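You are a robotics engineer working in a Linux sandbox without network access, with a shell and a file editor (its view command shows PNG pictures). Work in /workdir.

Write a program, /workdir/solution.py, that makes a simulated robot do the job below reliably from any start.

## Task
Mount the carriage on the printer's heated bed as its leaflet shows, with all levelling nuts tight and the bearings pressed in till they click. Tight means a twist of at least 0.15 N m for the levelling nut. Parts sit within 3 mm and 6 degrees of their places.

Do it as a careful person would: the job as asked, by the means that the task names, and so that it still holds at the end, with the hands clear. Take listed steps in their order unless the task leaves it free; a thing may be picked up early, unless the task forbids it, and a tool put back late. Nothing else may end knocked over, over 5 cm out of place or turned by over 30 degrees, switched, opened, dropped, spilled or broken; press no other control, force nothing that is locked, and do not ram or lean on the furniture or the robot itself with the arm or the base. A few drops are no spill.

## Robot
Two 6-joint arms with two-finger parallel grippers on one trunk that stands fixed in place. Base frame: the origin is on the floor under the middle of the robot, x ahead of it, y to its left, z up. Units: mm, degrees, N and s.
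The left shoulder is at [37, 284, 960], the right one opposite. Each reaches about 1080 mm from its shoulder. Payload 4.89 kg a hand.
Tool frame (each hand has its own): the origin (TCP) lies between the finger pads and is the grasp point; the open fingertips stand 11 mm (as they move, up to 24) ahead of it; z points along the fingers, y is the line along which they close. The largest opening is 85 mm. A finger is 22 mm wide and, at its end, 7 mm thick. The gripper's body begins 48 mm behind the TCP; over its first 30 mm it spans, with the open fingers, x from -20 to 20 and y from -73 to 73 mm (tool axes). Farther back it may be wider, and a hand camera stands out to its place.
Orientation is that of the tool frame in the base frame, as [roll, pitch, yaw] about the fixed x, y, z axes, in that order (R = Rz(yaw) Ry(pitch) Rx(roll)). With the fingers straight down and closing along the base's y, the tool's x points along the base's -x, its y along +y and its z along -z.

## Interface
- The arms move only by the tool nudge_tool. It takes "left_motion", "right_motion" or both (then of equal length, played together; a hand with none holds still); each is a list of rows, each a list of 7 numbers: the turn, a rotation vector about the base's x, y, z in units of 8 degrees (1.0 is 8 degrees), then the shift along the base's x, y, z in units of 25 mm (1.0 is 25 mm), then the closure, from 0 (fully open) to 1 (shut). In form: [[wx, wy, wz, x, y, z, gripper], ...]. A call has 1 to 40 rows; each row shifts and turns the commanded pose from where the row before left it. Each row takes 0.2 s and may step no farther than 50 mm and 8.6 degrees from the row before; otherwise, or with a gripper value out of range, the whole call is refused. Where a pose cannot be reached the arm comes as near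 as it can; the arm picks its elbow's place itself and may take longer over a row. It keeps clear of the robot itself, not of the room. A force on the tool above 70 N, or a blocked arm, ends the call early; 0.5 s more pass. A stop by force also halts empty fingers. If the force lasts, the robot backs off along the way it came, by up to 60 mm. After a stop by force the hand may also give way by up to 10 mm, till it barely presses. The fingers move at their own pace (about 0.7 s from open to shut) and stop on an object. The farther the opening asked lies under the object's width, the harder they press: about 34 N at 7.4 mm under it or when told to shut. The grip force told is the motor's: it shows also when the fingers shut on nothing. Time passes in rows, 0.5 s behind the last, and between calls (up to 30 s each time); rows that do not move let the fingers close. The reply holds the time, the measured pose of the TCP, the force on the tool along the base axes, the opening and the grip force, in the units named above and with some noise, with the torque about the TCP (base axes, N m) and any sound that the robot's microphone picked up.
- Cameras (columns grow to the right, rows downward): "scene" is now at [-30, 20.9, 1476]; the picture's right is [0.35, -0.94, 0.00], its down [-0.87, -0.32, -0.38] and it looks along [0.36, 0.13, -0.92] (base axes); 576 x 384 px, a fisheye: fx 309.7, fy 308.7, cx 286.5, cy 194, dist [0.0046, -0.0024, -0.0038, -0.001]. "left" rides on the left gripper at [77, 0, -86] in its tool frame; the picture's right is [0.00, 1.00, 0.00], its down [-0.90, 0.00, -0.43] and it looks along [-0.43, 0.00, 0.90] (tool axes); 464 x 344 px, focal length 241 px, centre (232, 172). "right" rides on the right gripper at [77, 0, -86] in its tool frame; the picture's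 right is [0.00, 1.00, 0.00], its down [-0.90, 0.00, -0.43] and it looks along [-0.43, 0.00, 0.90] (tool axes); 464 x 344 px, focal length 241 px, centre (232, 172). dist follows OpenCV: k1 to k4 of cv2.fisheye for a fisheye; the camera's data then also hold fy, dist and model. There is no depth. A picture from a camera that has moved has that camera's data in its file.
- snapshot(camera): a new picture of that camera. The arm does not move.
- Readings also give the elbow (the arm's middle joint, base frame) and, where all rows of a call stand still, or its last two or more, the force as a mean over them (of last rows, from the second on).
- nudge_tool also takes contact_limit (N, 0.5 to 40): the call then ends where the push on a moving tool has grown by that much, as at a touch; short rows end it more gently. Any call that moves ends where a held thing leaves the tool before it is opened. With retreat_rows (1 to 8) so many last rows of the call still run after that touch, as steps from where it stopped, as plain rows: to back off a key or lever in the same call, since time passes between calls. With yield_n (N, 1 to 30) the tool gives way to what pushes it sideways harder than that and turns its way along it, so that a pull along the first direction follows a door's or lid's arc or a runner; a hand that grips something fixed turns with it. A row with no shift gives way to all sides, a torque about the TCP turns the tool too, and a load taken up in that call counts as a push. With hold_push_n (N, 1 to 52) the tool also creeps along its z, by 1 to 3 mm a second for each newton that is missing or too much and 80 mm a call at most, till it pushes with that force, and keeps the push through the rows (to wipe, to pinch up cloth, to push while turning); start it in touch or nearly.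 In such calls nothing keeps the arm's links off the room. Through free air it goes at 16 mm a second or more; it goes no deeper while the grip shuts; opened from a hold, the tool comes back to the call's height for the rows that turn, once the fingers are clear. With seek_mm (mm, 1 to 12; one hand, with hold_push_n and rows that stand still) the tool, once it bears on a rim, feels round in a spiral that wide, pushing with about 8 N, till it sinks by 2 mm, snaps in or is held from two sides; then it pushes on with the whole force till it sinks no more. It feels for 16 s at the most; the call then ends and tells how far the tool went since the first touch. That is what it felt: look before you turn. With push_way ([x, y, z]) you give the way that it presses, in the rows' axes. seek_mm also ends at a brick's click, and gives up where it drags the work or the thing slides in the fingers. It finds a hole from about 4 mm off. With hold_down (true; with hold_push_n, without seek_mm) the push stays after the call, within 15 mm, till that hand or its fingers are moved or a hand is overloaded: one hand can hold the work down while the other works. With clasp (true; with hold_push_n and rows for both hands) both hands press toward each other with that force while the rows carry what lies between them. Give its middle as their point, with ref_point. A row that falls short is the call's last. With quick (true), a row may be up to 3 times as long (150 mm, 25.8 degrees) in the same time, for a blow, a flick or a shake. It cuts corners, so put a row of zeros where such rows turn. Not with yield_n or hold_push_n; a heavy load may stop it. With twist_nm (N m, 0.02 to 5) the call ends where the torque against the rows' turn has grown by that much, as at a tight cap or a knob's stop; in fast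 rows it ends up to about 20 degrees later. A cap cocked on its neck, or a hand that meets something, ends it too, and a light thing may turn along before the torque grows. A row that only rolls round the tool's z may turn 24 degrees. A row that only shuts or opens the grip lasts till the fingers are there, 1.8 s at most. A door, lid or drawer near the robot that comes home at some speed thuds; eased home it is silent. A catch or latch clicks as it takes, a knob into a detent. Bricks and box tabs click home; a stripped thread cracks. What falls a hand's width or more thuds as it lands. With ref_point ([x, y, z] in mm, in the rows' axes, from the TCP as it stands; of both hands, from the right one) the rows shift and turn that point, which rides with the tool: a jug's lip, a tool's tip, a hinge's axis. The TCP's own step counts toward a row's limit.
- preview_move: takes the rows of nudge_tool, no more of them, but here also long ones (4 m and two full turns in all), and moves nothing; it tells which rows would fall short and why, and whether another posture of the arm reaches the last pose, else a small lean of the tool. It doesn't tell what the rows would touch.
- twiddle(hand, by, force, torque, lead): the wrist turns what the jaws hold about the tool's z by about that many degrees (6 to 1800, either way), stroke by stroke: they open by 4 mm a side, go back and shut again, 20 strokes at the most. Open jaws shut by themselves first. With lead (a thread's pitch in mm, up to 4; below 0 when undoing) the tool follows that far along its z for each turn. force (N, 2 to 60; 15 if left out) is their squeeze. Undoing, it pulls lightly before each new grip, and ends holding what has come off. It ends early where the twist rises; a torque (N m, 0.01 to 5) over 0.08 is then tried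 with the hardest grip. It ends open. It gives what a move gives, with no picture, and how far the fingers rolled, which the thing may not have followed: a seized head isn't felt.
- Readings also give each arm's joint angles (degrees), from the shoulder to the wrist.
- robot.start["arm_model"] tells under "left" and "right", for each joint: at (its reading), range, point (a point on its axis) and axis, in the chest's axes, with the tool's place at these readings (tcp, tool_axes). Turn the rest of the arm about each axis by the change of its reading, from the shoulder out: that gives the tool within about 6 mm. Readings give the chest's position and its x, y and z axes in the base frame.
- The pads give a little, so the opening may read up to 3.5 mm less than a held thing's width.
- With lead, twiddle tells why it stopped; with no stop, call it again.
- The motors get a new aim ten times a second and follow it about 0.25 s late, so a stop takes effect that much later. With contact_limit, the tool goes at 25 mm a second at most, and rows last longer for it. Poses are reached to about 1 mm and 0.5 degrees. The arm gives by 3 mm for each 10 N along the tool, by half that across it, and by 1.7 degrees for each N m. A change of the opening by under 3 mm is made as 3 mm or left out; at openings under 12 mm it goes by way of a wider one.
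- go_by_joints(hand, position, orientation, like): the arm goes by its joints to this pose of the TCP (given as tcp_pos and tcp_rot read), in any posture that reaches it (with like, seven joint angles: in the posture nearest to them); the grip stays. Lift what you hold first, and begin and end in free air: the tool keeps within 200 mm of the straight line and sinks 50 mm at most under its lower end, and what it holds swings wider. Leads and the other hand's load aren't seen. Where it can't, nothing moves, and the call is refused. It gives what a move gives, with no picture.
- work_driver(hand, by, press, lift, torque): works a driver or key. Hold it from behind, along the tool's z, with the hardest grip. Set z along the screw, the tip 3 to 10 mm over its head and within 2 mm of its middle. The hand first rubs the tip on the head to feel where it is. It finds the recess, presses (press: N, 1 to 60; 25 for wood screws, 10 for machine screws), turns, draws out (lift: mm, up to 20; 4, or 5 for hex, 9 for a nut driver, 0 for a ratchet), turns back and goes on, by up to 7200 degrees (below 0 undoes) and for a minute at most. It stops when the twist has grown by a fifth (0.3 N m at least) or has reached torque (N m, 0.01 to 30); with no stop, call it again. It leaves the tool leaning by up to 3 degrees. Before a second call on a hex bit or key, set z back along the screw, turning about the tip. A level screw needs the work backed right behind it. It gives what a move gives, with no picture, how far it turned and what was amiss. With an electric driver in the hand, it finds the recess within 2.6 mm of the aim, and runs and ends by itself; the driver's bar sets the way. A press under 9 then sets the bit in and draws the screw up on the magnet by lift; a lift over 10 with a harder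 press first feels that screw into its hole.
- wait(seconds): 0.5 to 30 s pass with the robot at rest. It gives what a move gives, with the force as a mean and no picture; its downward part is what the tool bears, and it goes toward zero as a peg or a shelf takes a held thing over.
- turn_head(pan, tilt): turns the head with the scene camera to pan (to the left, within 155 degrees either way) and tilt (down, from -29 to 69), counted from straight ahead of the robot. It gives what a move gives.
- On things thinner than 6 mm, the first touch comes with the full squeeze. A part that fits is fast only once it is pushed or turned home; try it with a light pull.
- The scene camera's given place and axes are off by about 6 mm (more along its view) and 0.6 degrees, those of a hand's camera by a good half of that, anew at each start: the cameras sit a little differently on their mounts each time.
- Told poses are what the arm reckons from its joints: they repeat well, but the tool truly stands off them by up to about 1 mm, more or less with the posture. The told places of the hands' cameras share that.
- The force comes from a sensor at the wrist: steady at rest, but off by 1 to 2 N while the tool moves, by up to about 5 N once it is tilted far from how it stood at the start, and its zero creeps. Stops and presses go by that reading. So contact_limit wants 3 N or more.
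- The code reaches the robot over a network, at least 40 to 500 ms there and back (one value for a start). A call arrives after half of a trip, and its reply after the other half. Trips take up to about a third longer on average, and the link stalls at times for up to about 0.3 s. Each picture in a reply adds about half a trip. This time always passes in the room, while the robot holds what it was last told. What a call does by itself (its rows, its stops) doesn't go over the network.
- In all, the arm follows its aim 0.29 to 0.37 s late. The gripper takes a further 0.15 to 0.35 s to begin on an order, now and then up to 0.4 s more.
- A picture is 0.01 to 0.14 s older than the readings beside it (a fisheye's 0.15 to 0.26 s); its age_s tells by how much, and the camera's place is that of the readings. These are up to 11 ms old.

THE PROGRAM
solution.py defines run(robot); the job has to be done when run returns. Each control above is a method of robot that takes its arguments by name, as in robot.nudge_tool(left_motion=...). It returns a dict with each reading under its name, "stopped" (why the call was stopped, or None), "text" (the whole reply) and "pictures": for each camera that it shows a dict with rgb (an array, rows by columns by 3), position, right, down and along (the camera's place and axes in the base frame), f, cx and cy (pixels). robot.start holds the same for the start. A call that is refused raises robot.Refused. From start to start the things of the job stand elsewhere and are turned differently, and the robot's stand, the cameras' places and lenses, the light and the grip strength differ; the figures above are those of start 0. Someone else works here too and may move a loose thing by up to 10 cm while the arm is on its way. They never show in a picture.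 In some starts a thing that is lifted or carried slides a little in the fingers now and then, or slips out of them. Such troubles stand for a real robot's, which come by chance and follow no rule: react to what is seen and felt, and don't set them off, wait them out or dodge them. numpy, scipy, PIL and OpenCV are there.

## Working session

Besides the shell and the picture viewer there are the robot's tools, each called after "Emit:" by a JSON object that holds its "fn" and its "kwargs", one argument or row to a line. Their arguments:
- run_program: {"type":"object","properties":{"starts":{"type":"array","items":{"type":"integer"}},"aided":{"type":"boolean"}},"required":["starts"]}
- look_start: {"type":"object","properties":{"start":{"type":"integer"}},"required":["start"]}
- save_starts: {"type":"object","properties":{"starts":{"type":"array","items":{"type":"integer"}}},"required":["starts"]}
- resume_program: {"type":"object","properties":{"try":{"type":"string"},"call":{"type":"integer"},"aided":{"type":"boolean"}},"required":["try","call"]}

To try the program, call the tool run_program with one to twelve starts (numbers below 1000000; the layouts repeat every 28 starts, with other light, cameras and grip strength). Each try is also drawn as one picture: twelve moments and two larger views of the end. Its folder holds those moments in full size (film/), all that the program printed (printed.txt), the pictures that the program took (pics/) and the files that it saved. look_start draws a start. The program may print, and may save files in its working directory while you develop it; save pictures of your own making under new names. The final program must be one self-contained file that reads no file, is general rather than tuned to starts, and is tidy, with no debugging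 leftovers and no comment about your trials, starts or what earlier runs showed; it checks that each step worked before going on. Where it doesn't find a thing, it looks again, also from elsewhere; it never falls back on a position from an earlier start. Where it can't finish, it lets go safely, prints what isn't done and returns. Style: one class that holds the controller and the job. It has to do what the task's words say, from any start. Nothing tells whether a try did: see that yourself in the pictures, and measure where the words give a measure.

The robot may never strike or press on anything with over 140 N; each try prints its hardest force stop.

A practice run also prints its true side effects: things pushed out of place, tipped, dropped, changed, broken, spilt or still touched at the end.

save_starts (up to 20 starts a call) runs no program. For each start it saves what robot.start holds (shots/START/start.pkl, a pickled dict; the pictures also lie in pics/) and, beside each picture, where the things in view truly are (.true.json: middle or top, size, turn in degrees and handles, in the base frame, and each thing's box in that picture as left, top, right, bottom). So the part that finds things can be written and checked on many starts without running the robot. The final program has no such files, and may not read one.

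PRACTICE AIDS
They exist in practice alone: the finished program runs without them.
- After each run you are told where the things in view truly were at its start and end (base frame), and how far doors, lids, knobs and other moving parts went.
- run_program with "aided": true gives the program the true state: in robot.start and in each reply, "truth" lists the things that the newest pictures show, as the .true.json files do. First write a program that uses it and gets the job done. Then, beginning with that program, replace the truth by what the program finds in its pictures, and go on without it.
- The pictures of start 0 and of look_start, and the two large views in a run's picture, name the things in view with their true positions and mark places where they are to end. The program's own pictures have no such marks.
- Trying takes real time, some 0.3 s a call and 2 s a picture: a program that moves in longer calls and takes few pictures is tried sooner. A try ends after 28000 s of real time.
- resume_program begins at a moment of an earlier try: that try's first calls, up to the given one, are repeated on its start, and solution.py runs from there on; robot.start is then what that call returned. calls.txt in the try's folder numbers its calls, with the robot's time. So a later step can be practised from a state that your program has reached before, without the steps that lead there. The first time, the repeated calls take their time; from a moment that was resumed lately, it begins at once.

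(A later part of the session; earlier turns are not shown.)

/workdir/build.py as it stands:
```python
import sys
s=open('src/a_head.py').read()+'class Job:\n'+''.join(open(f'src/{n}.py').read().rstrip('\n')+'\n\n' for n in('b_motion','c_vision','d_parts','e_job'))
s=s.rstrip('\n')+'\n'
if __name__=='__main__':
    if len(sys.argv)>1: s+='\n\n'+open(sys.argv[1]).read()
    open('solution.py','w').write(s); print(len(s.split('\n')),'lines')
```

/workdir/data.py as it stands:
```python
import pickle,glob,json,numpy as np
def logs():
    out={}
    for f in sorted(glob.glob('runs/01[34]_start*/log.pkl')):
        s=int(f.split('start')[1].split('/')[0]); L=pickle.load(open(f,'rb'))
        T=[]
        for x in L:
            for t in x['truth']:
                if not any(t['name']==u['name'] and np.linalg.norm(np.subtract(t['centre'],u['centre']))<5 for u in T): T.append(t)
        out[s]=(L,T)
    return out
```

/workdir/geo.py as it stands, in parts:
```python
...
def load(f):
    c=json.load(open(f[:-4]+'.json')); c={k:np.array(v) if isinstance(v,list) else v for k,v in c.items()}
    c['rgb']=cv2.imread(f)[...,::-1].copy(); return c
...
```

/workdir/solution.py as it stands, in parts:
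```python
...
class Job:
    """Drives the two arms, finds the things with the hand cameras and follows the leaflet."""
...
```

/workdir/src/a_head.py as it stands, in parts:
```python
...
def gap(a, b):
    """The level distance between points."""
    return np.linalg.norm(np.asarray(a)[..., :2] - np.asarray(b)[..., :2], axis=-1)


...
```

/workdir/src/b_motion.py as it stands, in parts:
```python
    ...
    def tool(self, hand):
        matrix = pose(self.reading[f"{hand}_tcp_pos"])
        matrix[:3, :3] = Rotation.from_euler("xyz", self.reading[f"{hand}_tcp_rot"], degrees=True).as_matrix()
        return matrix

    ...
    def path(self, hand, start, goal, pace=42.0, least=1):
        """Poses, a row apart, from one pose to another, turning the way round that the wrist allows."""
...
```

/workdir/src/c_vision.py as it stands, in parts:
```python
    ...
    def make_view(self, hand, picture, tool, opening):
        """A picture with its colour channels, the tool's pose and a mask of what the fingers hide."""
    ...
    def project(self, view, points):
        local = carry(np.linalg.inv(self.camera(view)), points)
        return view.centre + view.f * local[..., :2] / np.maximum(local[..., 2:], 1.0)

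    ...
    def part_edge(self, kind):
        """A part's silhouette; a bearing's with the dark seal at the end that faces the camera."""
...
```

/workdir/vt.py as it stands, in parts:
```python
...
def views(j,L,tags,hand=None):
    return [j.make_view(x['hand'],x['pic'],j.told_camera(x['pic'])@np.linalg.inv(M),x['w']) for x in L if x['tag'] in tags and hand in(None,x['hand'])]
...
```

```bash
cd /workdir && cat src/e_job.py
```

```text
    # ------------------------------------------------------------------ looking round

    def survey(self):
        """Finds the bed and the parts from high up, and from closer by if some are missing."""
        views = []
        self.opening = {hand: FULL_OPENING for hand in HANDS}
        self.move_together({hand: self.raised(hand, self.tool(hand), 310) for hand in HANDS})
        for x, y in ((820, 200), (620, 230), (400, 230)):
            self.move_together({hand: self.within_reach(hand, pose((x, y * SIDE[hand], self.table + 350)) @ DOWN)
                                for hand in HANDS})
            views += [self.look(hand) for hand in HANDS]
        self.find_bed(views)
        if not self.calibrated:
            self.touch_bed()
            views += self.calibrate("left") + self.calibrate("right")
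            self.calibrated = True
        self.find_things(views)
        if any(sum(part.kind == kind and not part.doubt for part in self.parts) < len(places)
               for kind, places in self.empty.items()):
            self.find_things(views + self.close_views())

    def close_views(self):
        """Views from low down, all over the bare bench."""
        views = []
        stations = GRID[20::80, 30::80][(self.depth_in(~self.bench) < 30)[20::80, 30::80]]
        for hand in HANDS:
            for station in stations[stations[:, 1] * SIDE[hand] > 0]:
                self.travel(hand, self.upright(hand, [*station, self.table + 190]))
                views.append(self.look(hand))
        return views

    def find_bed(self, views):
        if self.empty["carriage"]:
            found = self.search_bed(views)
        else:
            found = self.search_carriage(views, self.table + BED_THICKNESS + PLATE_ON_BED)
        if found is None:
            raise RuntimeError("the heated bed is not in sight")
        position, yaw, _ = split(found)
        if self.bed is not None:
            yaw += 180 * (abs(wrap(yaw - split(self.bed)[1])) > 90)
        self.bed = pose([*position[:2], self.table + BED_THICKNESS if self.calibrated else position[2]], yaw)

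    def touch_bed(self):
        """Measures the bench's height by a touch on the bed."""
        hand = min(HANDS, key=lambda hand: self.posture(hand, self.bed @ DOWN)[0])
        level = self.bed[2, 3] + fingertip(0)
        self.opening[hand] = 0.0
        self.travel(hand, self.upright(hand, self.bed[:3, 3] + UP * TRAVEL_HEIGHT))
        self.feel(hand, level + 15, pace=5)
        if not self.feel(hand, level - 15, pace=1.5):
            raise RuntimeError("the fingers did not meet the bed")
        self.bed[2, 3] = self.height(hand) - fingertip(0)
        self.table = self.bed[2, 3] - BED_THICKNESS
        self.rise(hand)

    def calibrate(self, hand):
        views = []
        self.opening[hand] = FULL_OPENING
        for spin in (-80, 0, 80):
            self.travel(hand, self.upright(hand, self.bed[:3, 3] + 155 * UP, spin))
            views.append(self.look(hand))
        if self.fit_camera(hand, views) < 0.65:
            self.mount[hand] = self.told_mount[hand]
            raise RuntimeError(f"the {hand} camera's views of the bed do not agree")
        return views

    def place(self, kind, index, bed=None):
        """The pose in which a part ends."""
        return (self.bed if bed is None else bed) @ pose(KINDS[kind].places[index], 90 * (kind == "bearing"))

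    def fitted(self, *kinds):
        return [(kind, self.place(kind, index)) for kind in kinds
                for index in range(len(KINDS[kind].places)) if index not in self.empty[kind]]

    def in_hand(self):
        return [(self.held.kind, self.tool(self.held.hand) @ self.held.grip)] if self.held else []

    def locate_bed(self, view):
        view = self.without(view, self.fitted(*KINDS) + self.in_hand())
        bed, share, hits = self.fit_pose([view], self.bed_edge, self.bed, (20, 20, 0, 5, 0, 0), reaches=(14, 8, 4, 2, 2))
        if share < 0.65 or hits < 25:
            raise RuntimeError("the bed is not where it was")
        self.bed = bed

    def locate_carriage(self, views, guess, spread):
        carriage, share, hits = self.fit_pose(views, self.plate_edge, guess, spread, reaches=(14, 8, 4, 2, 2))
        if share < 0.55 or hits < 40:
            raise RuntimeError("the carriage is not where it was")
        return carriage

    def inspect(self, hand, part, tool):
        """Measures a part's pose from both sides of the way to it."""
        views = []
        heights = self.obstacles()
        for side in (90, -90):
            stations = np.array([self.raised(hand, tool @ pose((0, side * share, -75))) for share in (1, 0.7, 0.4, 0)])
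            costs = self.clash(stations, self.opening[hand], heights) + (0, 3, 10, 20)
            self.travel(hand, stations[np.argmin(costs + TOO_COSTLY * (abs(self.posture(hand, stations)[1]) > SPIN + 3))])
            views.append(self.look(hand))
        if part.kind == "carriage":
            part.pose = self.locate_carriage(views, part.pose, (20, 20, 5, 5, 3, 3))
            return
        sightings = [(view, *self.search_part(view, part.kind, part.pose, 28)) for view in views]
        sightings = sorted((entry for entry in sightings if entry[2] > 0.55), key=lambda entry: -entry[2])
        if not sightings:
            raise RuntimeError(f"there is no {part.kind} where one was seen")
        guess = sightings[0][1].copy()
        weights, target = np.diag([0, 0, 0.01]), 0.01 * guess[2, 3] * UP
        for view, seen, _ in sightings:
            ray = seen[:3, 3] - self.camera(view)[:3, 3]
            square = np.eye(3) - np.outer(ray, ray) / (ray @ ray)
            weights, target = weights + square, target + square @ seen[:3, 3]
        guess[:3, 3] = np.linalg.solve(weights, target)
        views = [view for view, _, _ in sightings]
        part.pose = self.fit_part(views, part.kind, guess, rise=2.0)[0]
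        lying = self.table + KINDS[part.kind].lying
        if part.pose[2, 3] < lying + 2:
            part.pose = self.fit_part(views, part.kind, shifted(part.pose, UP * (lying - part.pose[2, 3])))[0]
        part.doubt = 0.0

    # ------------------------------------------------------------------ taking and setting down

    def best_grip(self, hand, part, final):
        """The cheapest way for a hand to take a part, for fitting it or only to move it: cost and number."""
        options = GRIPS[part.kind]
        tools = part.pose @ options.tool
        costs = options.cost + self.strain(hand, tools @ pose((0, 0, -20))) + TOO_COSTLY * (final & ~options.final)
        if costs.min() < TOO_COSTLY:
            heights = self.obstacles(but=part)
            for width in set(options.width):
                costs[options.width == width] += self.clash(tools[options.width == width], width + 14, heights)
        return costs.min(), costs.argmin()

    @staticmethod
    def may_take(part, final, cost):
        """A small part in a tight place is first moved into the open, by whichever grip fits there."""
        return cost < (40 if final and part.kind != "carriage" else TOO_COSTLY)

    def take(self, hand, part, final):
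        """Takes a part; tells whether it could still be taken that way after a close look."""
        options = GRIPS[part.kind]
        self.misses.append(part.pose[:3, 3])
        number = self.best_grip(hand, part, final)[1]
        for _ in range(2):
            guess = part.pose
            self.opening[hand] = options.width[number] + 14
            self.inspect(hand, part, guess @ options.tool[number])
            cost, number = self.best_grip(hand, part, final)
            if not self.may_take(part, final, cost):
                self.misses.pop()
                return False
            if gap(guess[:3, 3], part.pose[:3, 3]) < 15 and abs(guess[:3, 0] @ part.pose[:3, 0]) > 0.9:
                break
        tool, width = part.pose @ options.tool[number], options.width[number]
        self.opening[hand] = width + 14
        self.travel(hand, tool @ pose((0, 0, -60)))
        self.settle(hand, self.within_reach(hand, tool @ pose((0, 0, -28))), 0.6)
        self.feel(hand, tool[2, 3], way=-tool[:3, 2], pace=3.5, force=5)
        if self.height(hand) > tool[2, 3] + 2.5:
            raise RuntimeError(f"the fingers met something beside the {part.kind}")
        self.set_fingers(width - 8, hand)
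        if not width - 4 < self.width(hand) < width + 2:
            raise RuntimeError(f"the fingers did not close on the {part.kind}")
        # The pads bring the part to their middle and square it up.
        grip = np.linalg.inv(options.tool[number])
        grip[[0, 2], 3] = (np.linalg.inv(self.tool(hand)) @ part.pose)[[0, 2], 3]
        self.held = SimpleNamespace(hand=hand, kind=part.kind, grip=grip, width=width, taken=self.tool(hand))
        self.parts = [other for other in self.parts if other is not part]
        self.misses.pop()
        return True

    def release(self, hand, room=14.0):
        """Opens the fingers a little and leaves what they held."""
        self.held = None
        self.set_fingers(min(max(self.width(hand) + room, self.opening[hand]), FULL_OPENING), hand)
        self.rise(hand)

    def set_down(self, tool):
        held = self.held
        self.travel(held.hand, tool)
        self.move(held.hand, self.within_reach(held.hand, shifted(tool, 35 * UP)), pace=20)
        self.feel(held.hand, tool[2, 3] + 8, pace=4)
        self.feel(held.hand, tool[2, 3] - 3, pace=1.2)
        self.parts.append(SimpleNamespace(kind=held.kind, pose=self.in_hand()[0][1], doubt=0.0))
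        self.release(held.hand)

    def move_aside(self, hand, part, takers, keep_free=False):
        """Moves a part to a free place on the bench where one of the takers can take it from above."""
        room = self.depth_in(self.bench & (self.obstacles(but=part) == 0) & ~np.asarray(keep_free))[::3, ::3]
        spots = GRID[::3, ::3][room > 15]
        tools = shifted(np.tile(DOWN, (len(spots), 1, 1)), np.c_[spots, np.full(len(spots), self.table + 60)])
        stretch = np.maximum(self.posture(hand, tools)[0], np.min([self.posture(other, tools)[0] for other in takers], 0))
        costs = gap(spots, part.pose[:3, 3]) / 40 - np.minimum(room[room > 15], 45) + 2 * np.maximum(stretch - STRETCH + 20, 0)
        if not len(spots) or stretch[costs.argmin()] > STRETCH - 5:
            raise RuntimeError(f"there is no room to set the {part.kind} down")
        spot = [*spots[costs.argmin()], self.table + KINDS[part.kind].lying]
        if self.take(hand, part, final=False):
            tools = np.array([pose(spot, yaw) for yaw in range(0, 360, 10)]) @ np.linalg.inv(self.held.grip)
            turn = abs(self.posture(hand, tools)[1] - self.posture(hand, self.tool(hand))[1])
            costs = self.strain(hand, tools) + self.clash(tools, self.held.width + 14, self.obstacles()) + turn / 20
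            self.set_down(tools[costs.argmin()])

    # ------------------------------------------------------------------ bringing the bed within reach

    def stretches(self, kind, index, hands, shifts=np.zeros(3)):
        """How far these hands must stretch to work at a part's place, with the bed shifted so."""
        above = self.place(kind, index)[:3, 3] * (1, 1, 0) + (self.table + TRAVEL_HEIGHT) * UP + shifts
        tools = shifted(np.tile(DOWN, above.shape[:-1] + (1, 1)), above)
        return np.array([self.posture(hand, tools)[0] for hand in hands])

    def hardest_stretch(self, shifts=np.zeros(3)):
        """The greatest stretch that the rest of the job takes."""
        hands = dict.fromkeys(KINDS, HANDS)
        for part in self.parts:
            if part.kind == "carriage":
                hands["carriage"] = [min(HANDS, key=lambda hand: self.best_grip(hand, part, True)[0])]
        places = [(kind, index) for kind in KINDS for index in self.empty[kind]]
        places += [("nut", index) for index in self.unchecked_nuts]
        return np.max([self.stretches(kind, index, hands[kind], shifts).min(0) for kind, index in places], 0)

    def bring_bed_near(self):
        """Clears the way for the bed, or if it is clear, draws the bed nearer by its two near screws."""
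        shifts = np.array([(x, y, 0) for x in range(-160, 1, 4) for y in range(-100, 101, 4)], float)
        shifts = shifts[self.hardest_stretch(shifts) < STRETCH - 12]
        if not len(shifts):
            raise RuntimeError("the bed is out of reach")
        rim = carry(self.bed, polygon_edge(CORNERS * (BED_HALF + 8))[:, 0]) + shifts[:, None]
        costs = np.linalg.norm(shifts, axis=1) + 4 * (~self.bench[self.cell(rim)]).sum(1)
        small = [part for part in self.parts if part.kind != "carriage" and not part.doubt]
        in_way = []
        for part in small:
            local = (part.pose[:3, 3] - self.bed[:3, 3] - np.linspace(shifts / 4, shifts, 4)) @ self.bed[:3, :3]
            in_way.append((abs(local) < BED_HALF + KINDS[part.kind].width / 2 + 10)[..., :2].all(2).any(0))
        best = np.argmin(costs + 12 * np.sum(in_way, 0))
        blocking = [part for part, hit in zip(small, in_way) if hit[best]]
        if blocking:
            part = blocking[0]
            hand = min(HANDS, key=lambda hand: self.best_grip(hand, part, False)[0])
            self.move_aside(hand, part, [hand], self.footprint(shifted(self.bed, shifts[best]), BED_HALF, 5))
        else:
            self.pull_bed(shifts[best])

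    def pull_bed(self, shift):
        near = np.argsort(carry(self.bed, SCREWS)[:, 0])[:2]
        near = near[np.argsort(-carry(self.bed, SCREWS)[near, 1])]

        def pinches():
            screws = carry(self.bed, SCREWS[near]) + UP * (25 + fingertip(4))
            x, y, _ = screws[1] - screws[0]
            return {hand: pose(screw, np.degrees(np.arctan2(y, x)) + 180 * (hand == "right")) @ DOWN
                    for hand, screw in zip(HANDS, screws)}

        self.opening = {hand: 48.0 for hand in HANDS}
        self.travel("left", pinches()["left"])
        self.locate_bed(self.look("left"))
        self.move_together({hand: self.raised(hand, tool) for hand, tool in pinches().items()})
        for hand, tool in pinches().items():
            if self.feel(hand, tool[2, 3], pace=5, force=6):
                raise RuntimeError("the fingers met something beside the bed's screw")
        self.set_fingers(0.0, *HANDS)
        if min(map(self.width, HANDS)) < 1.5:
            raise RuntimeError("the fingers did not close on the bed's screws")
        self.move_together({hand: shifted(self.tool(hand), shift) for hand in HANDS}, pace=5)
        self.bed = shifted(self.bed, shift)
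        self.set_fingers(48.0, *HANDS)
        self.move_together({hand: self.raised(hand, self.tool(hand)) for hand in HANDS}, pace=20)
        self.locate_bed(self.look("left"))

    # ------------------------------------------------------------------ fitting the parts

    def best_turn(self, hand, kind, index, grip):
        """The turn of a part at its place that suits the arm, with the camera outside the bed's corner."""
        turns = np.arange(0, 360, 180 if kind in ("carriage", "bearing") else 10)
        tools = self.place(kind, index) @ np.array([pose(yaw=turn) for turn in turns]) @ np.linalg.inv(grip)
        outward = tools[:, :3, 0] @ self.bed[:3, :3] @ KINDS[kind].places[index] / 100
        spin = self.posture(hand, tools)[1]
        costs = (TOO_COSTLY * (abs(spin) > SPIN - 6) + abs(spin - self.posture(hand, self.tool(hand))[1]) / 60
                 + self.clash(tools, 48, self.clutter) - 12 * outward)
        return pose(yaw=turns[costs.argmin()])

    def check_hold(self, view):
        """Measures anew how the part sits in the fingers."""
        held = self.held
        expected = view.tool @ held.grip
        if abs(self.width(held.hand) - held.width + 1) > 3:
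            raise RuntimeError(f"the {held.kind} no longer sits rightly in the fingers")
        if held.kind == "carriage":
            held.grip = np.linalg.inv(view.tool) @ self.locate_carriage([view], expected, (5, 1, 3, 1, 1, 4))
        elif held.kind != "bearing":
            seen, share, _ = self.fit_part([view], held.kind, expected, reaches=(6, 3, 2))
            if share < 0.6 or gap(seen[:3, 3], expected[:3, 3]) > 1.5:
                raise RuntimeError(f"the {held.kind} slid in the fingers")

    def put_on(self, hand, kind, index):
        """Lowers the held part onto its place; where it stops short, it is lifted and aimed a little aside."""
        shape = KINDS[kind]
        turn = self.best_turn(hand, kind, index, self.held.grip)
        if kind == "carriage":
            self.travel(hand, shifted(self.tool(hand), (self.bed[:3, 3] - self.tool(hand)[:3, 3]) * (1, 1, 0)))
        for offset in ((0, 0), (0, 0.8), (0, -0.8), (1.2, 0), (-1.2, 0)):
            goal = self.place(kind, index) @ turn @ np.linalg.inv(self.held.grip)
            self.travel(hand, goal @ pose((35 * (kind == "carriage"), 0, 0)))
            view = self.look(hand)
            self.check_hold(view)
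            if kind == "bearing":
                view = self.without(view, self.fitted("nut", "bearing") + self.in_hand())
                base = shifted(self.locate_carriage([view], self.place("carriage", 0), (20, 20, 0, 5, 0, 0)),
                               -PLATE_ON_BED * UP)
            else:
                self.locate_bed(view)
                base = self.bed
            goal = self.place(kind, index, base) @ turn @ np.linalg.inv(self.held.grip) @ pose((*offset, 0))
            if kind == "carriage":
                self.settle(hand, shifted(goal, UP * (shape.entry + 6)), 0.5, arm=100)
            else:
                self.settle(hand, shifted(goal, UP * (shape.entry + 4)), 0.38)
            self.feel(hand, goal[2, 3] - 2)
            if goal[2, 3] + shape.slack < self.height(hand) < goal[2, 3] + shape.entry - 4 and kind != "bearing":
                self.feel(hand, goal[2, 3] - 2, force=8)
            if self.height(hand) < goal[2, 3] + shape.slack and (kind != "bearing" or self.press_in(hand)):
                return
        raise RuntimeError(f"the {kind} does not go onto its place")

    def press_in(self, hand):
        """Presses the held bearing into its clip; tells whether it clicked."""
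        heard = self.reading["text"]
        for force in (28, 38):
            if "snap" not in heard and "click" not in heard:
                self.play({hand: [self.row(hand)] * 6}, hold_push_n=force)
                heard = self.reading["text"]
        return "snap" in heard or "click" in heard

    def confirm(self, hand, kind, index):
        """Looks whether a part that the fingers have left sits at its place."""
        view = self.look(hand)
        self.locate_bed(view)
        place = self.place(kind, index)
        if kind == "carriage":
            error = np.linalg.inv(place) @ self.locate_carriage([view], place, (20, 20, 3, 5, 2, 2))
            good = np.linalg.norm(error[:3, 3]) < 3 and abs(split(error)[1]) < 3 and np.linalg.norm(split(error)[2]) < 3
        else:
            seen, score = self.search_part(view, kind, place, 8)
            good = score > 0.5 and gap(seen[:3, 3], place[:3, 3]) < 3
        if not good:
            self.empty[kind].append(index)
            raise RuntimeError(f"the {kind} does not sit at its place")

    def regrip_nut(self, hand, height, spin):
        """Lets go of the nut, rolls back to that spin and grips it again; gives the twist of the free hand."""
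        self.opening[hand] = KINDS["nut"].width + 10
        roll = spin - self.posture(hand, self.tool(hand))[1]
        count = int(abs(roll) / 24) + 1
        self.play({hand: [self.row(hand)] + [self.row(hand, turn=UP * roll / count)] * count})
        zero = self.twist(hand)
        rows = [self.row(hand, shift=UP * (height - self.height(hand)))]
        self.opening[hand] = KINDS["nut"].width - 8
        self.play({hand: rows + [self.row(hand)] * 2})
        if abs(self.width(hand) - KINDS["nut"].width + 1) > 3:
            raise RuntimeError("the fingers lost the nut")
        return zero

    def nip_up(self, hand, zero):
        """Turns the nut in small steps while bearing down on it; gives the greatest twist that it took."""
        self.play({hand: [self.row(hand, shift=-1.5 * UP)] * 2})
        twists = []
        while max(twists, default=0) < TIGHT_AIM and sum(twist > 0.12 for twist in twists) < 7 and len(twists) < 18:
            self.play({hand: [self.row(hand, turn=-3 * UP)]})
            twists.append(self.twist(hand) - zero)
            if len(twists) > 4 and max(twists[-2:]) < 0.06:
                break
        return max(twists)

    def tighten(self, hand, index, run_down):
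        """Runs the gripped nut down its screw stroke by stroke, if it isn't down yet, and tightens it."""
        height = self.place("nut", index)[2, 3] + KINDS["nut"].tips + fingertip(KINDS["nut"].width) + 0.5
        turned = 0.0 if run_down else 1800.0
        while turned < 4500:
            if run_down:
                spin = self.posture(hand, self.tool(hand))[1]
                count = int((spin + SPIN) / (24 if turned < 1600 else 12)) + 1
                rows = [self.row(hand, shift=-1.2 * UP)] + [self.row(hand, turn=-UP * (spin + SPIN) / count)] * count
                run_down = not self.play({hand: rows}, twist_nm=0.08)
                turned += spin - self.posture(hand, self.tool(hand))[1]
            spin = SPIN if run_down else max(self.posture(hand, self.tool(hand))[1], 70 - SPIN)
            zero = self.regrip_nut(hand, height, spin)
            if not run_down:
                if self.nip_up(hand, zero) >= TIGHT:
                    self.release(hand, 10)
                    return
                run_down = True
                turned += 100
        raise RuntimeError("the nut does not come tight")

    def check_nut(self, index):
        """Goes back to a nut that is on its screw and makes sure that it is tight."""
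        hand = HANDS[self.stretches("nut", index, HANDS).argmin()]
        grip = np.linalg.inv(GRIPS["nut"].tool[GRIPS["nut"].final][0])
        turn = self.best_turn(hand, "nut", index, grip) @ np.linalg.inv(grip)
        self.opening[hand] = KINDS["nut"].width + 14
        self.travel(hand, self.place("nut", index) @ turn)
        self.locate_bed(self.look(hand))
        tool = self.place("nut", index) @ turn
        self.settle(hand, shifted(tool, 20 * UP), 0.7)
        if self.feel(hand, tool[2, 3] + 0.5, pace=4, force=6):
            raise RuntimeError("the fingers met something beside the nut")
        self.tighten(hand, index, run_down=False)
        self.unchecked_nuts.remove(index)

    def fit_next(self, kind):
        """Fits one part of this kind, or brings one to where a hand that reaches its place can take it."""
        takers = {index: [hand for hand, stretch in zip(HANDS, self.stretches(kind, index, HANDS)) if stretch < STRETCH]
                  for index in self.empty[kind]}
        index = min(takers, key=lambda index: len(takers[index]))
        choices = []
        for part, hand in product([part for part in self.parts if part.kind == kind], HANDS):
            doubt = part.doubt + 80 * sum(gap(part.pose[:3, 3], miss) < 15 for miss in self.misses)
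            for final in [True] * (hand in takers[index]) + [False] * (kind != "carriage"):
                cost = self.best_grip(hand, part, final)[0]
                if self.may_take(part, final, cost):
                    choices.append((cost + 25 * (not final) + doubt, hand, part, final))
        if not choices:
            raise RuntimeError(f"no {kind} is in sight and within reach")
        _, hand, part, final = min(choices, key=lambda choice: choice[0])
        if not final:
            self.move_aside(hand, part, takers[index])
        elif self.take(hand, part, final=True):
            self.put_on(hand, kind, index)
            self.empty[kind].remove(index)
            if kind == "nut":
                self.held = None
                self.unchecked_nuts.append(index)
                self.tighten(hand, index, run_down=True)
            else:
                self.release(hand, 8 if kind == "bearing" else 14)
            if kind in ("spacer", "carriage"):
                self.confirm(hand, kind, index)

    # ------------------------------------------------------------------ the job

    def undone(self):
        words = [f"{len(places)} x {kind} not fitted" for kind, places in self.empty.items() if places]
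        return words + [f"{len(self.unchecked_nuts)} x nut not known to be tight"] * bool(self.unchecked_nuts)

    def step(self):
        """Does the next thing that the leaflet asks for."""
        if self.hardest_stretch() >= STRETCH - 3:
            self.bring_bed_near()
        elif self.unchecked_nuts and not self.empty["nut"]:
            self.check_nut(self.unchecked_nuts[0])
        else:
            self.fit_next(next(kind for kind in KINDS if self.empty[kind]))

    def let_go(self):
        """Puts back what is held, frees the fingers and lifts both hands."""
        if self.held and self.width(self.held.hand) > self.opening[self.held.hand] + 2:
            try:
                self.set_down(self.held.taken)
            except RuntimeError as trouble:
                print(f"While setting the part down: {trouble}")
        for hand in HANDS:
            if self.height(hand) < self.table + TRAVEL_HEIGHT - 10:
                self.release(hand, 8)
        self.held = None

    def work(self):
        troubles, sure = 0, False
        for _ in range(80):
            if not self.undone() or troubles > 12:
                break
            try:
                if not sure:
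                    self.let_go()
                    self.survey()
                    sure = True
                self.step()
            except (RuntimeError, self.robot.Refused) as trouble:
                print(f"Looking again: {trouble}")
                troubles, sure = troubles + 1, False
        try:
            self.let_go()
            for hand in HANDS:
                self.park(hand)
        except (RuntimeError, self.robot.Refused) as trouble:
            print(f"The hands could not be taken away: {trouble}")
        print("Not done: " + ", ".join(self.undone()) if self.undone() else "The carriage is mounted.")


def run(robot):
    Job(robot).work()
```

```bash
cd /workdir; cat vt.py; ls runs; ls runs/019*/ | head -30
```

```text
import sys,time,pickle
from data import logs
from build import s as src
import os
exec(src)
np.set_printoptions(precision=2,suppress=True,linewidth=170)
M=pose((76.8,0,-85.9)); M[:3,:3]=Rotation.from_euler('xyz',[-25.5,0,90],degrees=True).as_matrix()
def mk(s):
    j=Job.__new__(Job); j.told_mount={h:M for h in HANDS}
    j.mount=dict(j.told_mount); j.table=740.
    return j
def views(j,L,tags,hand=None):
    return [j.make_view(x['hand'],x['pic'],j.told_camera(x['pic'])@np.linalg.inv(M),x['w']) for x in L if x['tag'] in tags and hand in(None,x['hand'])]
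def draw(j,v,edges=(),sc=2):
    im=v.rgb.copy(); im[v.clear==0]*=np.array([1,1,2],np.float32); im[v.clear==0,2]+=30
    im=cv2.resize(np.clip(im,0,255).astype(np.uint8),None,fx=sc,fy=sc,interpolation=cv2.INTER_CUBIC)
    for e in edges:
        for u in j.project(v,e[:,0]):
            cv2.circle(im,tuple(int(a) for a in np.clip((u+.5)*sc-.5,-1e4,1e4).round()),1,(255,255,0),-1)
    return im

def ready(s,L,T):
    j=mk(s); b=[t for t in T if t['name']=='heated bed'][0]; c=[t for t in T if t['name']=='bed carriage'][0]
    for h in HANDS:
        j.bed=pose([*b['centre'][:2],745],b['yaw']); j.fit_camera(h,views(j,L,['cal'],h))
    j.carriage=pose([*c['centre'][:2],756],c['yaw'])
    return j
002_start1
004_start8
005_start8
006_start8
007_start8
008_start8
009_start8
010_start8
011_start8
012_start8
013_start41
013_start42
013_start44
013_start48
014_start28
014_start29
014_start33
014_start36
014_start37
014_start46
014_start47
014_start50
014_start51
014_start53
014_start54
014_start55
015_start8
016_start28
017_start44
018_start28
018_start44
019_start56
019_start57
019_start61
019_start64
019_start72
019_start76
runs/019_start56/:
calls.txt
dev.txt
film
film.png
pics
printed.txt
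solution.py
views.pkl

runs/019_start57/:
calls.txt
dev.txt
film
film.png
pics
printed.txt
solution.py
views.pkl

runs/019_start61/:
calls.txt
dev.txt
film
film.png
pics
printed.txt
solution.py
views.pkl
```

```bash
cd /workdir && cut -c1-200 runs/019_start56/dev.txt | grep -v "cross\|survey<\|move_together" | sed -n 1,120p
```

```text
6 LOOK 0 survey
7 LOOK 1 survey
11 LOOK 2 survey
12 LOOK 3 survey
15 LOOK 4 survey
16 LOOK 5 survey
26   . feel<touch_bed<survey l 13 {'contact_limit': 4.0} [824.1, 3.3, 780.7] [179.7, -0.2, 160.3] w 0.0 F [-0.4, -0.3, 0.6] T [0.02, -0.07, 0.03]  
29   . feel<touch_bed<survey l 21 {'contact_limit': 4.0} [824.0, 3.2, 769.1] [179.7, -0.1, 160.3] w 0.0 F [0.0, -0.6, 1.1] T [0.04, -0.06, 0.04] stopped in row 12 (left hand): the force on the tool ch
31   . move<rise<touch_bed l 4  [823.9, 3.3, 839.5] [179.7, -0.1, 160.3] w 0.0 F [-0.2, 0.3, 0.3] T [-0.04, -0.03, 0.0]  
35 LOOK 6 calibrate<survey
39 LOOK 7 calibrate<survey
43 LOOK 8 calibrate<survey
43 CAL left 0.89 [ 4.5  2.4 -0.5] y0.0 l[-0.2  0.3] table 739.7 TRUE d[0.9 0.5] z[740.0, 779.0] y-87.0 t0
52 LOOK 9 calibrate<survey
57 LOOK 10 calibrate<survey
61 LOOK 11 calibrate<survey
61 CAL right 0.87 [ 0.6  0.9 -8.7] y0.1 l[-0.3  0.2] table 739.7 TRUE d[-1.6  0.7] z[740.0, 779.0] y-87.0 t0
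61 THINGS bed [825.4  11.7 744.7] y93.3 l[0. 0.] c[832 268] s[707 -26] s[697 113] s[640 201] s[ 709 -279] n[673 -88] n[ 786 -170] n[ 723 -229] n[ 886 -299] b[ 628 -292] b[ 642 -190] b[ 790 -222] b[ 90
61 PULL-12,0
74 LOOK 12 pull_bed<bring_bed_near<step
74   fit locate_bed<pull_bed<bring_bed_near from [825.4  11.7 744.7] to [827.7  11.5 744.7] y93.3 l[0. 0.] share 0.85 hits 121
74 BED [827.7  11.5 744.7] y93.3 l[0. 0.] TRUE d[0.7 0.5] z[740.0, 779.0] y-87.0 t0
81   . feel<pull_bed<bring_bed_near l 10 {'contact_limit': 6} [758.1, 86.7, 795.1] [180.0, 0.1, 93.5] w 48.4 F [0.4, -0.3, -0.1] T [0.03, 0.05, 0.02]  
84   . feel<pull_bed<bring_bed_near r 9 {'contact_limit': 6} [766.7, -72.0, 794.4] [-179.9, 0.2, -86.9] w 48.0 F [0.4, 0.6, 0.3] T [-0.1, 0.06, 0.01]  
86   . set_fingers<pull_bed<bring_bed_near l 2  [758.1, 86.7, 795.1] [-180.0, 0.1, 93.2] w 4.3 F [0.4, -0.2, 0.3] T [0.0, -0.03, 0.03]  
86   . set_fingers<pull_bed<bring_bed_near r 2  [766.4, -72.0, 794.3] [180.0, 0.2, -86.9] w 4.3 F [-0.8, 0.2, 0.1] T [-0.1, 0.07, 0.0]  
90   . set_fingers<pull_bed<bring_bed_near l 2  [746.3, 87.4, 794.9] [179.9, 0.2, 93.2] w 48.0 F [0.3, -0.4, -0.3] T [0.07, 0.03, 0.0]  
90   . set_fingers<pull_bed<bring_bed_near r 2  [755.1, -72.2, 794.4] [-179.9, 0.3, -86.9] w 48.4 F [0.6, 0.1, -0.1] T [-0.02, 0.11, -0.01]  
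92 LOOK 13 pull_bed<bring_bed_near<step
92   fit locate_bed<pull_bed<bring_bed_near from [815.7  11.5 744.7] to [817.1  12.1 744.7] y93.7 l[0. 0.] share 0.75 hits 108
92 BED [817.1  12.1 744.7] y93.7 l[0. 0.] TRUE d[0.1 0.1] z[740.0, 779.0] y-86.0 t0
92 TAKE Rs [706.5 -26.2 748.7] y0.0 l[0. 0.] cost 0
102 LOOK 14 inspect<take<fit_next
106 LOOK 15 inspect<take<fit_next
106   search spacer [704.7 -26.4 748.7] y0.0 l[0. 0.] 0.98
106   search spacer [704.6 -26.2 748.7] y0.0 l[0. 0.] 0.93
106   fit fit_part<inspect<take from [704.6 -26.3 748.9] to [704.7 -26.1 748.3] y0.0 l[0. 0.] share 0.99 hits 71
106   fit fit_part<inspect<take from [704.7 -26.1 748.7] to [704.7 -26.1 748.7] y0.0 l[0. 0.] share 0.99 hits 71
106 INSPECTED spacer [704.7 -26.1 748.7] y0.0 l[0. 0.] TRUE d[-1.3  0.9] z[740.0, 758.0] y-150.0 t0
109   . move<settle<take r 3  [704.2, -25.8, 796.1] [179.8, -0.1, -165.0] w 30.4 F [0.6, 0.2, 0.1] T [-0.04, 0.07, 0.0]  
109 SETTLED [704.7 -26.1 796.3] err [-0.5  0.3]
111   . feel<take<fit_next r 8 {'contact_limit': 5} [704.7, -25.8, 769.0] [179.8, -0.1, -165.0] w 30.4 F [0.4, 0.5, 0.4] T [-0.09, 0.07, 0.01]  
114   . set_fingers<take<fit_next r 2  [704.6, -25.5, 768.0] [179.8, -0.1, -165.0] w 13.6 F [0.4, 0.8, 0.4] T [-0.12, 0.06, 0.0]  
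120 LOOK 16 put_on<fit_next<step
120   fit fit_part<check_hold<put_on from [887.1 -63.6 820.9] to [886.5 -61.5 820.9] y113.5 l[-0.  -0.4] share 0.80 hits 4
120 TROUBLE the spacer slid in the fingers
125   . move<set_down<let_go r 2  [704.0, -25.7, 802.6] [179.7, 0.0, -165.2] w 13.6 F [0.2, 0.9, -0.1] T [-0.15, 0.03, 0.0]  
128   . feel<set_down<let_go r 7 {'contact_limit': 4.0} [704.5, -25.7, 776.0] [179.7, 0.0, -165.2] w 13.6 F [-0.1, 0.5, -0.3] T [-0.08, 0.01, 0.01]  
130   . feel<set_down<let_go r 10 {'contact_limit': 4.0} [703.5, -25.3, 768.0] [179.7, 0.0, -165.2] w 13.6 F [0.5, 0.4, 0.9] T [-0.08, 0.06, 0.01] stopped in row 10 (right hand): the force on the tool
132   . set_fingers<release<set_down r 2  [703.5, -25.3, 768.0] [179.7, 0.0, -165.2] w 27.9 F [0.3, 0.4, 0.2] T [-0.08, 0.07, 0.0]  
134   . move<rise<release r 4  [703.9, -25.6, 839.5] [179.7, 0.1, -165.2] w 27.9 F [0.3, 0.4, -0.6] T [-0.07, 0.07, -0.03]  
141 LOOK 17 survey
142 LOOK 18 survey
146 LOOK 19 survey
148 LOOK 20 survey
151 LOOK 21 survey
152 LOOK 22 survey
152 THINGS bed [818.5  10.7 744.7] y93.8 l[0. 0.] c[831 268] s[640 201] s[697 112] s[ 709 -280] s[704 -25] n[ 722 -228] n[ 784 -170] n[ 885 -299] n[675 -87] b[ 628 -292] b[ 648 -188] b[ 792 -220] b[ 9
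152 TAKE Rs [696.8 112.  748.7] y0.0 l[0. 0.] cost 0
165 LOOK 23 inspect<take<fit_next
168 LOOK 24 inspect<take<fit_next
168   search spacer [695.  113.2 748.7] y0.0 l[0. 0.] 0.97
168   search spacer [694.8 113.6 748.7] y0.0 l[0. 0.] 0.93
168   fit fit_part<inspect<take from [694.7 113.3 749.2] to [695.  113.3 748.3] y0.0 l[0. 0.] share 0.95 hits 68
168   fit fit_part<inspect<take from [695.  113.3 748.7] to [695.  113.4 748.7] y0.0 l[0. 0.] share 0.99 hits 71
168 INSPECTED spacer [695.  113.4 748.7] y0.0 l[0. 0.] TRUE d[-1.   0.4] z[740.0, 758.0] y33.0 t0
171   . move<settle<take r 3  [695.1, 113.3, 796.3] [-179.9, -0.2, -149.9] w 29.4 F [0.3, 0.3, -0.2] T [-0.05, 0.04, 0.0]  
171 SETTLED [695.  113.4 796.3] err [ 0.1 -0.1]
174   . feel<take<fit_next r 9 {'contact_limit': 5} [695.0, 113.1, 768.2] [-179.9, -0.2, -149.9] w 29.4 F [0.6, 0.5, 0.3] T [-0.07, 0.09, 0.01]  
175   . set_fingers<take<fit_next r 2  [695.0, 113.1, 768.1] [-179.9, -0.2, -149.9] w 14.3 F [0.4, 0.5, 0.2] T [-0.08, 0.06, 0.0]  
181 LOOK 25 put_on<fit_next<step
181   fit fit_part<check_hold<put_on from [889.3 -64.8 820.3] to [889.9 -63.6 820.3] y93.4 l[-0.   0.2] share 0.83 hits 5
181   fit locate_bed<put_on<fit_next from [818.5  10.7 744.7] to [815.9  13.6 744.7] y93.6 l[0. 0.] share 0.79 hits 67
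181 BED [815.9  13.6 744.7] y93.6 l[0. 0.] TRUE d[-1.1  1.6] z[740.0, 779.0] y-86.0 t0
183   . move<settle<put_on r 2  [886.2, -62.7, 811.1] [-179.9, -0.4, -56.1] w 14.3 F [0.7, 0.3, -0.1] T [-0.05, 0.11, -0.01]  
184   . move<settle<put_on r 2  [885.9, -62.1, 814.1] [179.8, 0.0, -56.6] w 14.3 F [0.3, 0.3, -0.5] T [-0.05, 0.05, -0.02]  
184 SETTLED [885.9 -62.3 811.1] err [-0.   0.2]
189   . feel<put_on<fit_next r 22 {'contact_limit': 4.0} [885.8, -62.3, 772.7] [179.9, 0.0, -56.6] w 16.1 F [0.1, 0.3, 0.5] T [-0.07, -0.03, -0.01] stopped in row 22 (right hand): the force on the too
191   . set_fingers<release<fit_next r 2  [885.8, -62.3, 772.6] [179.9, 0.0, -56.6] w 30.1 F [0.0, 0.2, 0.1] T [-0.03, 0.01, 0.0]  
192   . move<rise<release r 4  [885.6, -61.6, 840.2] [179.9, 0.0, -56.6] w 30.1 F [0.4, 0.3, -0.6] T [-0.06, 0.07, -0.02]  
193 LOOK 26 confirm<fit_next<step
193   fit locate_bed<confirm<fit_next from [815.9  13.6 744.7] to [815.9  13.4 744.7] y93.5 l[0. 0.] share 0.92 hits 59
193 BED [815.9  13.4 744.7] y93.5 l[0. 0.] TRUE d[-1.1  1.4] z[740.0, 779.0] y-86.0 t0
193   search spacer [885.7 -62.4 753.7] y93.5 l[0. 0.] 0.85
193 TAKE Ls [639.6 201.1 748.7] y0.0 l[0. 0.] cost 0
203 LOOK 27 inspect<take<fit_next
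206 LOOK 28 inspect<take<fit_next
206   search spacer [638.6 200.7 748.7] y0.0 l[0. 0.] 0.94
206   search spacer [639.8 201.9 748.7] y0.0 l[0. 0.] 0.96
206   fit fit_part<inspect<take from [638.6 201.4 750.1] to [638.7 201.3 749.1] y0.0 l[0. 0.] share 1.00 hits 72
206   fit fit_part<inspect<take from [638.7 201.3 748.7] to [638.8 201.3 748.7] y0.0 l[0. 0.] share 0.99 hits 71
206 INSPECTED spacer [638.8 201.3 748.7] y0.0 l[0. 0.] TRUE d[0.8 0.3] z[740.0, 758.0] y-64.0 t0
209   . move<settle<take l 3  [638.8, 201.8, 796.5] [179.7, 0.1, 164.8] w 29.4 F [-0.1, -0.5, 0.4] T [0.04, 0.0, 0.05]  
209 SETTLED [638.8 201.3 796.3] err [0.  0.5]
212   . feel<take<fit_next l 9 {'contact_limit': 5} [638.8, 201.9, 768.9] [179.7, 0.1, 164.8] w 29.4 F [0.0, -0.2, 1.1] T [0.01, 0.02, 0.02]  
214   . set_fingers<take<fit_next l 2  [638.8, 201.9, 768.9] [179.7, 0.1, 164.8] w 7.8 F [-0.3, -0.3, 0.7] T [0.02, -0.04, 0.03]  
214 TROUBLE the fingers did not close on the spacer
215   . set_fingers<release<let_go l 2  [638.8, 202.0, 768.9] [179.7, 0.1, 164.8] w 15.5 F [0.0, 0.0, 0.7] T [-0.02, 0.01, 0.03]  
217   . move<rise<release l 4  [638.5, 201.9, 839.2] [179.7, 0.2, 164.8] w 15.5 F [-0.5, -0.1, 0.1] T [-0.01, -0.04, 0.01]  
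223 LOOK 29 survey
224 LOOK 30 survey
228 LOOK 31 survey
229 LOOK 32 survey
232 LOOK 33 survey
234 LOOK 34 survey
234 THINGS bed [818.3  11.1 744.7] y93.7 l[0. 0.] c[832 267] s[639 268] s[ 709 -280] s[704 -25] n[ 721 -228] n[ 784 -170] n[ 884 -298] n[675 -87] b[ 626 -292] b[ 650 -188] b[ 792 -220] b[ 906 -130] b[
234 TAKE Ls [704.2 -25.1 748.7] y0.0 l[0. 0.] cost 1
245 LOOK 35 inspect<take<fit_next
248 LOOK 36 inspect<take<fit_next
248   search spacer [706.3 -26.8 748.7] y0.0 l[0. 0.] 0.89
248   search spacer [707.6 -25.4 748.7] y0.0 l[0. 0.] 0.96
248   fit fit_part<inspect<take from [706.4 -25.5 750.5] to [706.4 -25.7 749.2] y0.0 l[0. 0.] share 0.95 hits 69
248   fit fit_part<inspect<take from [706.4 -25.7 748.7] to [706.5 -25.8 748.7] y0.0 l[0. 0.] share 0.97 hits 69
248 INSPECTED spacer [706.5 -25.8 748.7] y0.0 l[0. 0.] TRUE d[0.5 0.2] z[740.0, 758.0] y-142.0 t0
252   . move<settle<take l 3  [706.9, -26.2, 796.3] [179.9, 0.0, 120.1] w 30.4 F [0.3, -0.2, 0.5] T [0.01, 0.06, 0.02]  
253   . move<settle<take l 2  [706.1, -25.7, 799.4] [179.9, 0.0, 120.2] w 30.4 F [0.1, -1.0, -0.1] T [0.14, 0.02, 0.01]  
253 SETTLED [706.5 -25.8 796.3] err [-0.4  0.1]
255   . feel<take<fit_next l 9 {'contact_limit': 5} [706.4, -25.9, 768.5] [179.9, 0.0, 120.1] w 30.4 F [-0.3, -0.3, 1.1] T [0.01, -0.02, 0.02]  
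258   . set_fingers<take<fit_next l 2  [706.2, -25.8, 768.3] [179.9, 0.0, 120.1] w 14.3 F [0.3, 0.2, 0.0] T [-0.05, 0.07, 0.0]  
263 LOOK 37 put_on<fit_next<step
```

```bash
cd /workdir && ls runs/019_start56/pics | head -20; ls runs/019_start56/pics | wc -l
cat > rv.py <<'EOF'
"""helpers: reload the views of a dev run"""
import sys, glob, pickle, os, json
from build import s as src
exec(src)
from PIL import Image
np.set_printoptions(precision=2,suppress=True,linewidth=170)
NAMES = {'linear bearing': 'bearing', 'levelling nut': 'nut', 'silicone spacer': 'spacer', 'bed carriage': 'carriage', 'heated bed': 'bed'}
class Run:
    def __init__(s, name):
        s.dir=glob.glob(f'runs/*{name}')[-1] if not os.path.isdir(name) else name
        s.V=pickle.load(open(s.dir+'/views.pkl','rb'))
        s.files=[f for f in sorted(glob.glob(s.dir+'/pics/*.png')) if not os.path.basename(f).startswith('000_') and 'scene' not in f]
    def job(s,n):
        v=s.V[n]; j=Job.__new__(Job); j.told_mount=v['told']; j.mount=dict(v['mount']); j.table=v['table']; j.bed=v['bed']; j.empty=v['empty']
        j.held=v['held'] and SimpleNamespace(**v['held']); j.parts=[SimpleNamespace(**p) for p in v['parts']]
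        return j
    def view(s,n,j=None):
        v=s.V[n]; j=j or s.job(n)
        pic=dict(rgb=np.array(Image.open(s.files[n]).convert('RGB')),f=v['f'],cx=v['cx'],cy=v['cy'])
        w=j.make_view(v['hand'],pic,v['tool'],v['w']); w.raw=pic['rgb']; return w
    def tagged(s,t): return [n for n,v in enumerate(s.V) if v['tag'].startswith(t)]
def draw(j,v,edges=(),sc=2,crop=None,mask=False,cols=((255,255,0),(0,255,0),(255,0,255),(0,255,255))):
    im=v.raw.astype(np.float32)
    if mask: im[v.clear==0,2]+=50
    x0,y0,x1,y1=crop or (0,0,im.shape[1],im.shape[0])
    im=cv2.resize(np.clip(im[y0:y1,x0:x1],0,255).astype(np.uint8),None,fx=sc,fy=sc,interpolation=cv2.INTER_CUBIC)
    for k,e in enumerate(edges):
        for u in j.project(v,e[:,0] if e.ndim==3 else e):
            cv2.circle(im,tuple(int(a) for a in np.clip((u-(x0,y0)+.5)*sc-.5,-1e4,1e4).round()),1,cols[k%len(cols)],-1)
    return im
def sheet(ims,cols,name='v.png'):
    h=max(i.shape[0] for i in ims); w=max(i.shape[1] for i in ims)
    out=np.zeros((h*((len(ims)+cols-1)//cols),w*cols,3),np.uint8)
    for k,i in enumerate(ims): out[k//cols*h:k//cols*h+i.shape[0],k%cols*w:k%cols*w+i.shape[1]]=i
    Image.fromarray(out).save(name)
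EOF
cat > t13.py <<'EOF'
from rv import *
R=Run('019_start56'); print(len(R.V),len(R.files))
ims=[]
for n in R.tagged('put_on')[:6]:
    j=R.job(n); v=R.view(n); h=j.held
    e=v.tool@h.grip
    c=j.project(v,e[:3,3]).astype(int); print(n,v.hand,c,h.grip[:3,3],R.V[n]['w'],[ (t['centre'],t['tilt']) for t in R.V[n]['truth'] if gap(t['centre'],e[:3,3])<10 and t['centre'][2]>790], e[:3,3])
    ims.append(draw(j,v,[j.part_edge(h.kind)(e,v)],sc=5,crop=(c[0]-45,c[1]-45,c[0]+45,c[1]+45),mask=False))
sheet(ims,3)
EOF
python3 t13.py
```

```text
000_left.json
000_left.png
000_right.json
000_right.png
000_scene.json
000_scene.png
005_left.json
005_left.png
007_right.json
007_right.png
011_left.json
011_left.png
013_right.json
013_right.png
016_left.json
016_left.png
019_right.json
019_right.png
030_left.json
030_left.png
110
52 52
16 right [230 211] [ 0.05  0.   19.29] 13.6 [([887.0, -64.0, 821.0], 1)] [887.07 -63.55 820.91]
25 right [230 211] [-0.17  0.   19.39] 14.3 [([890.0, -66.0, 821.0], 1)] [889.33 -64.77 820.31]
37 left [221 212] [-0.13  0.   19.59] 14.3 [([878.0, 95.0, 822.0], 1)] [878.07  95.58 819.81]
41 right [230 211] [ 0.16 -0.   19.29] 13.9 [([749.0, 86.0, 821.0], 1)] [747.1   87.63 820.11]
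42 right [230 211] [ 0.16 -0.   19.29] 15.5 [([746.0, 86.0, 822.0], 1)] [744.3   87.94 820.61]
43 right [230 211] [ 0.16 -0.   19.29] 15.5 [([747.0, 86.0, 821.0], 1)] [744.55  88.23 820.51]
```

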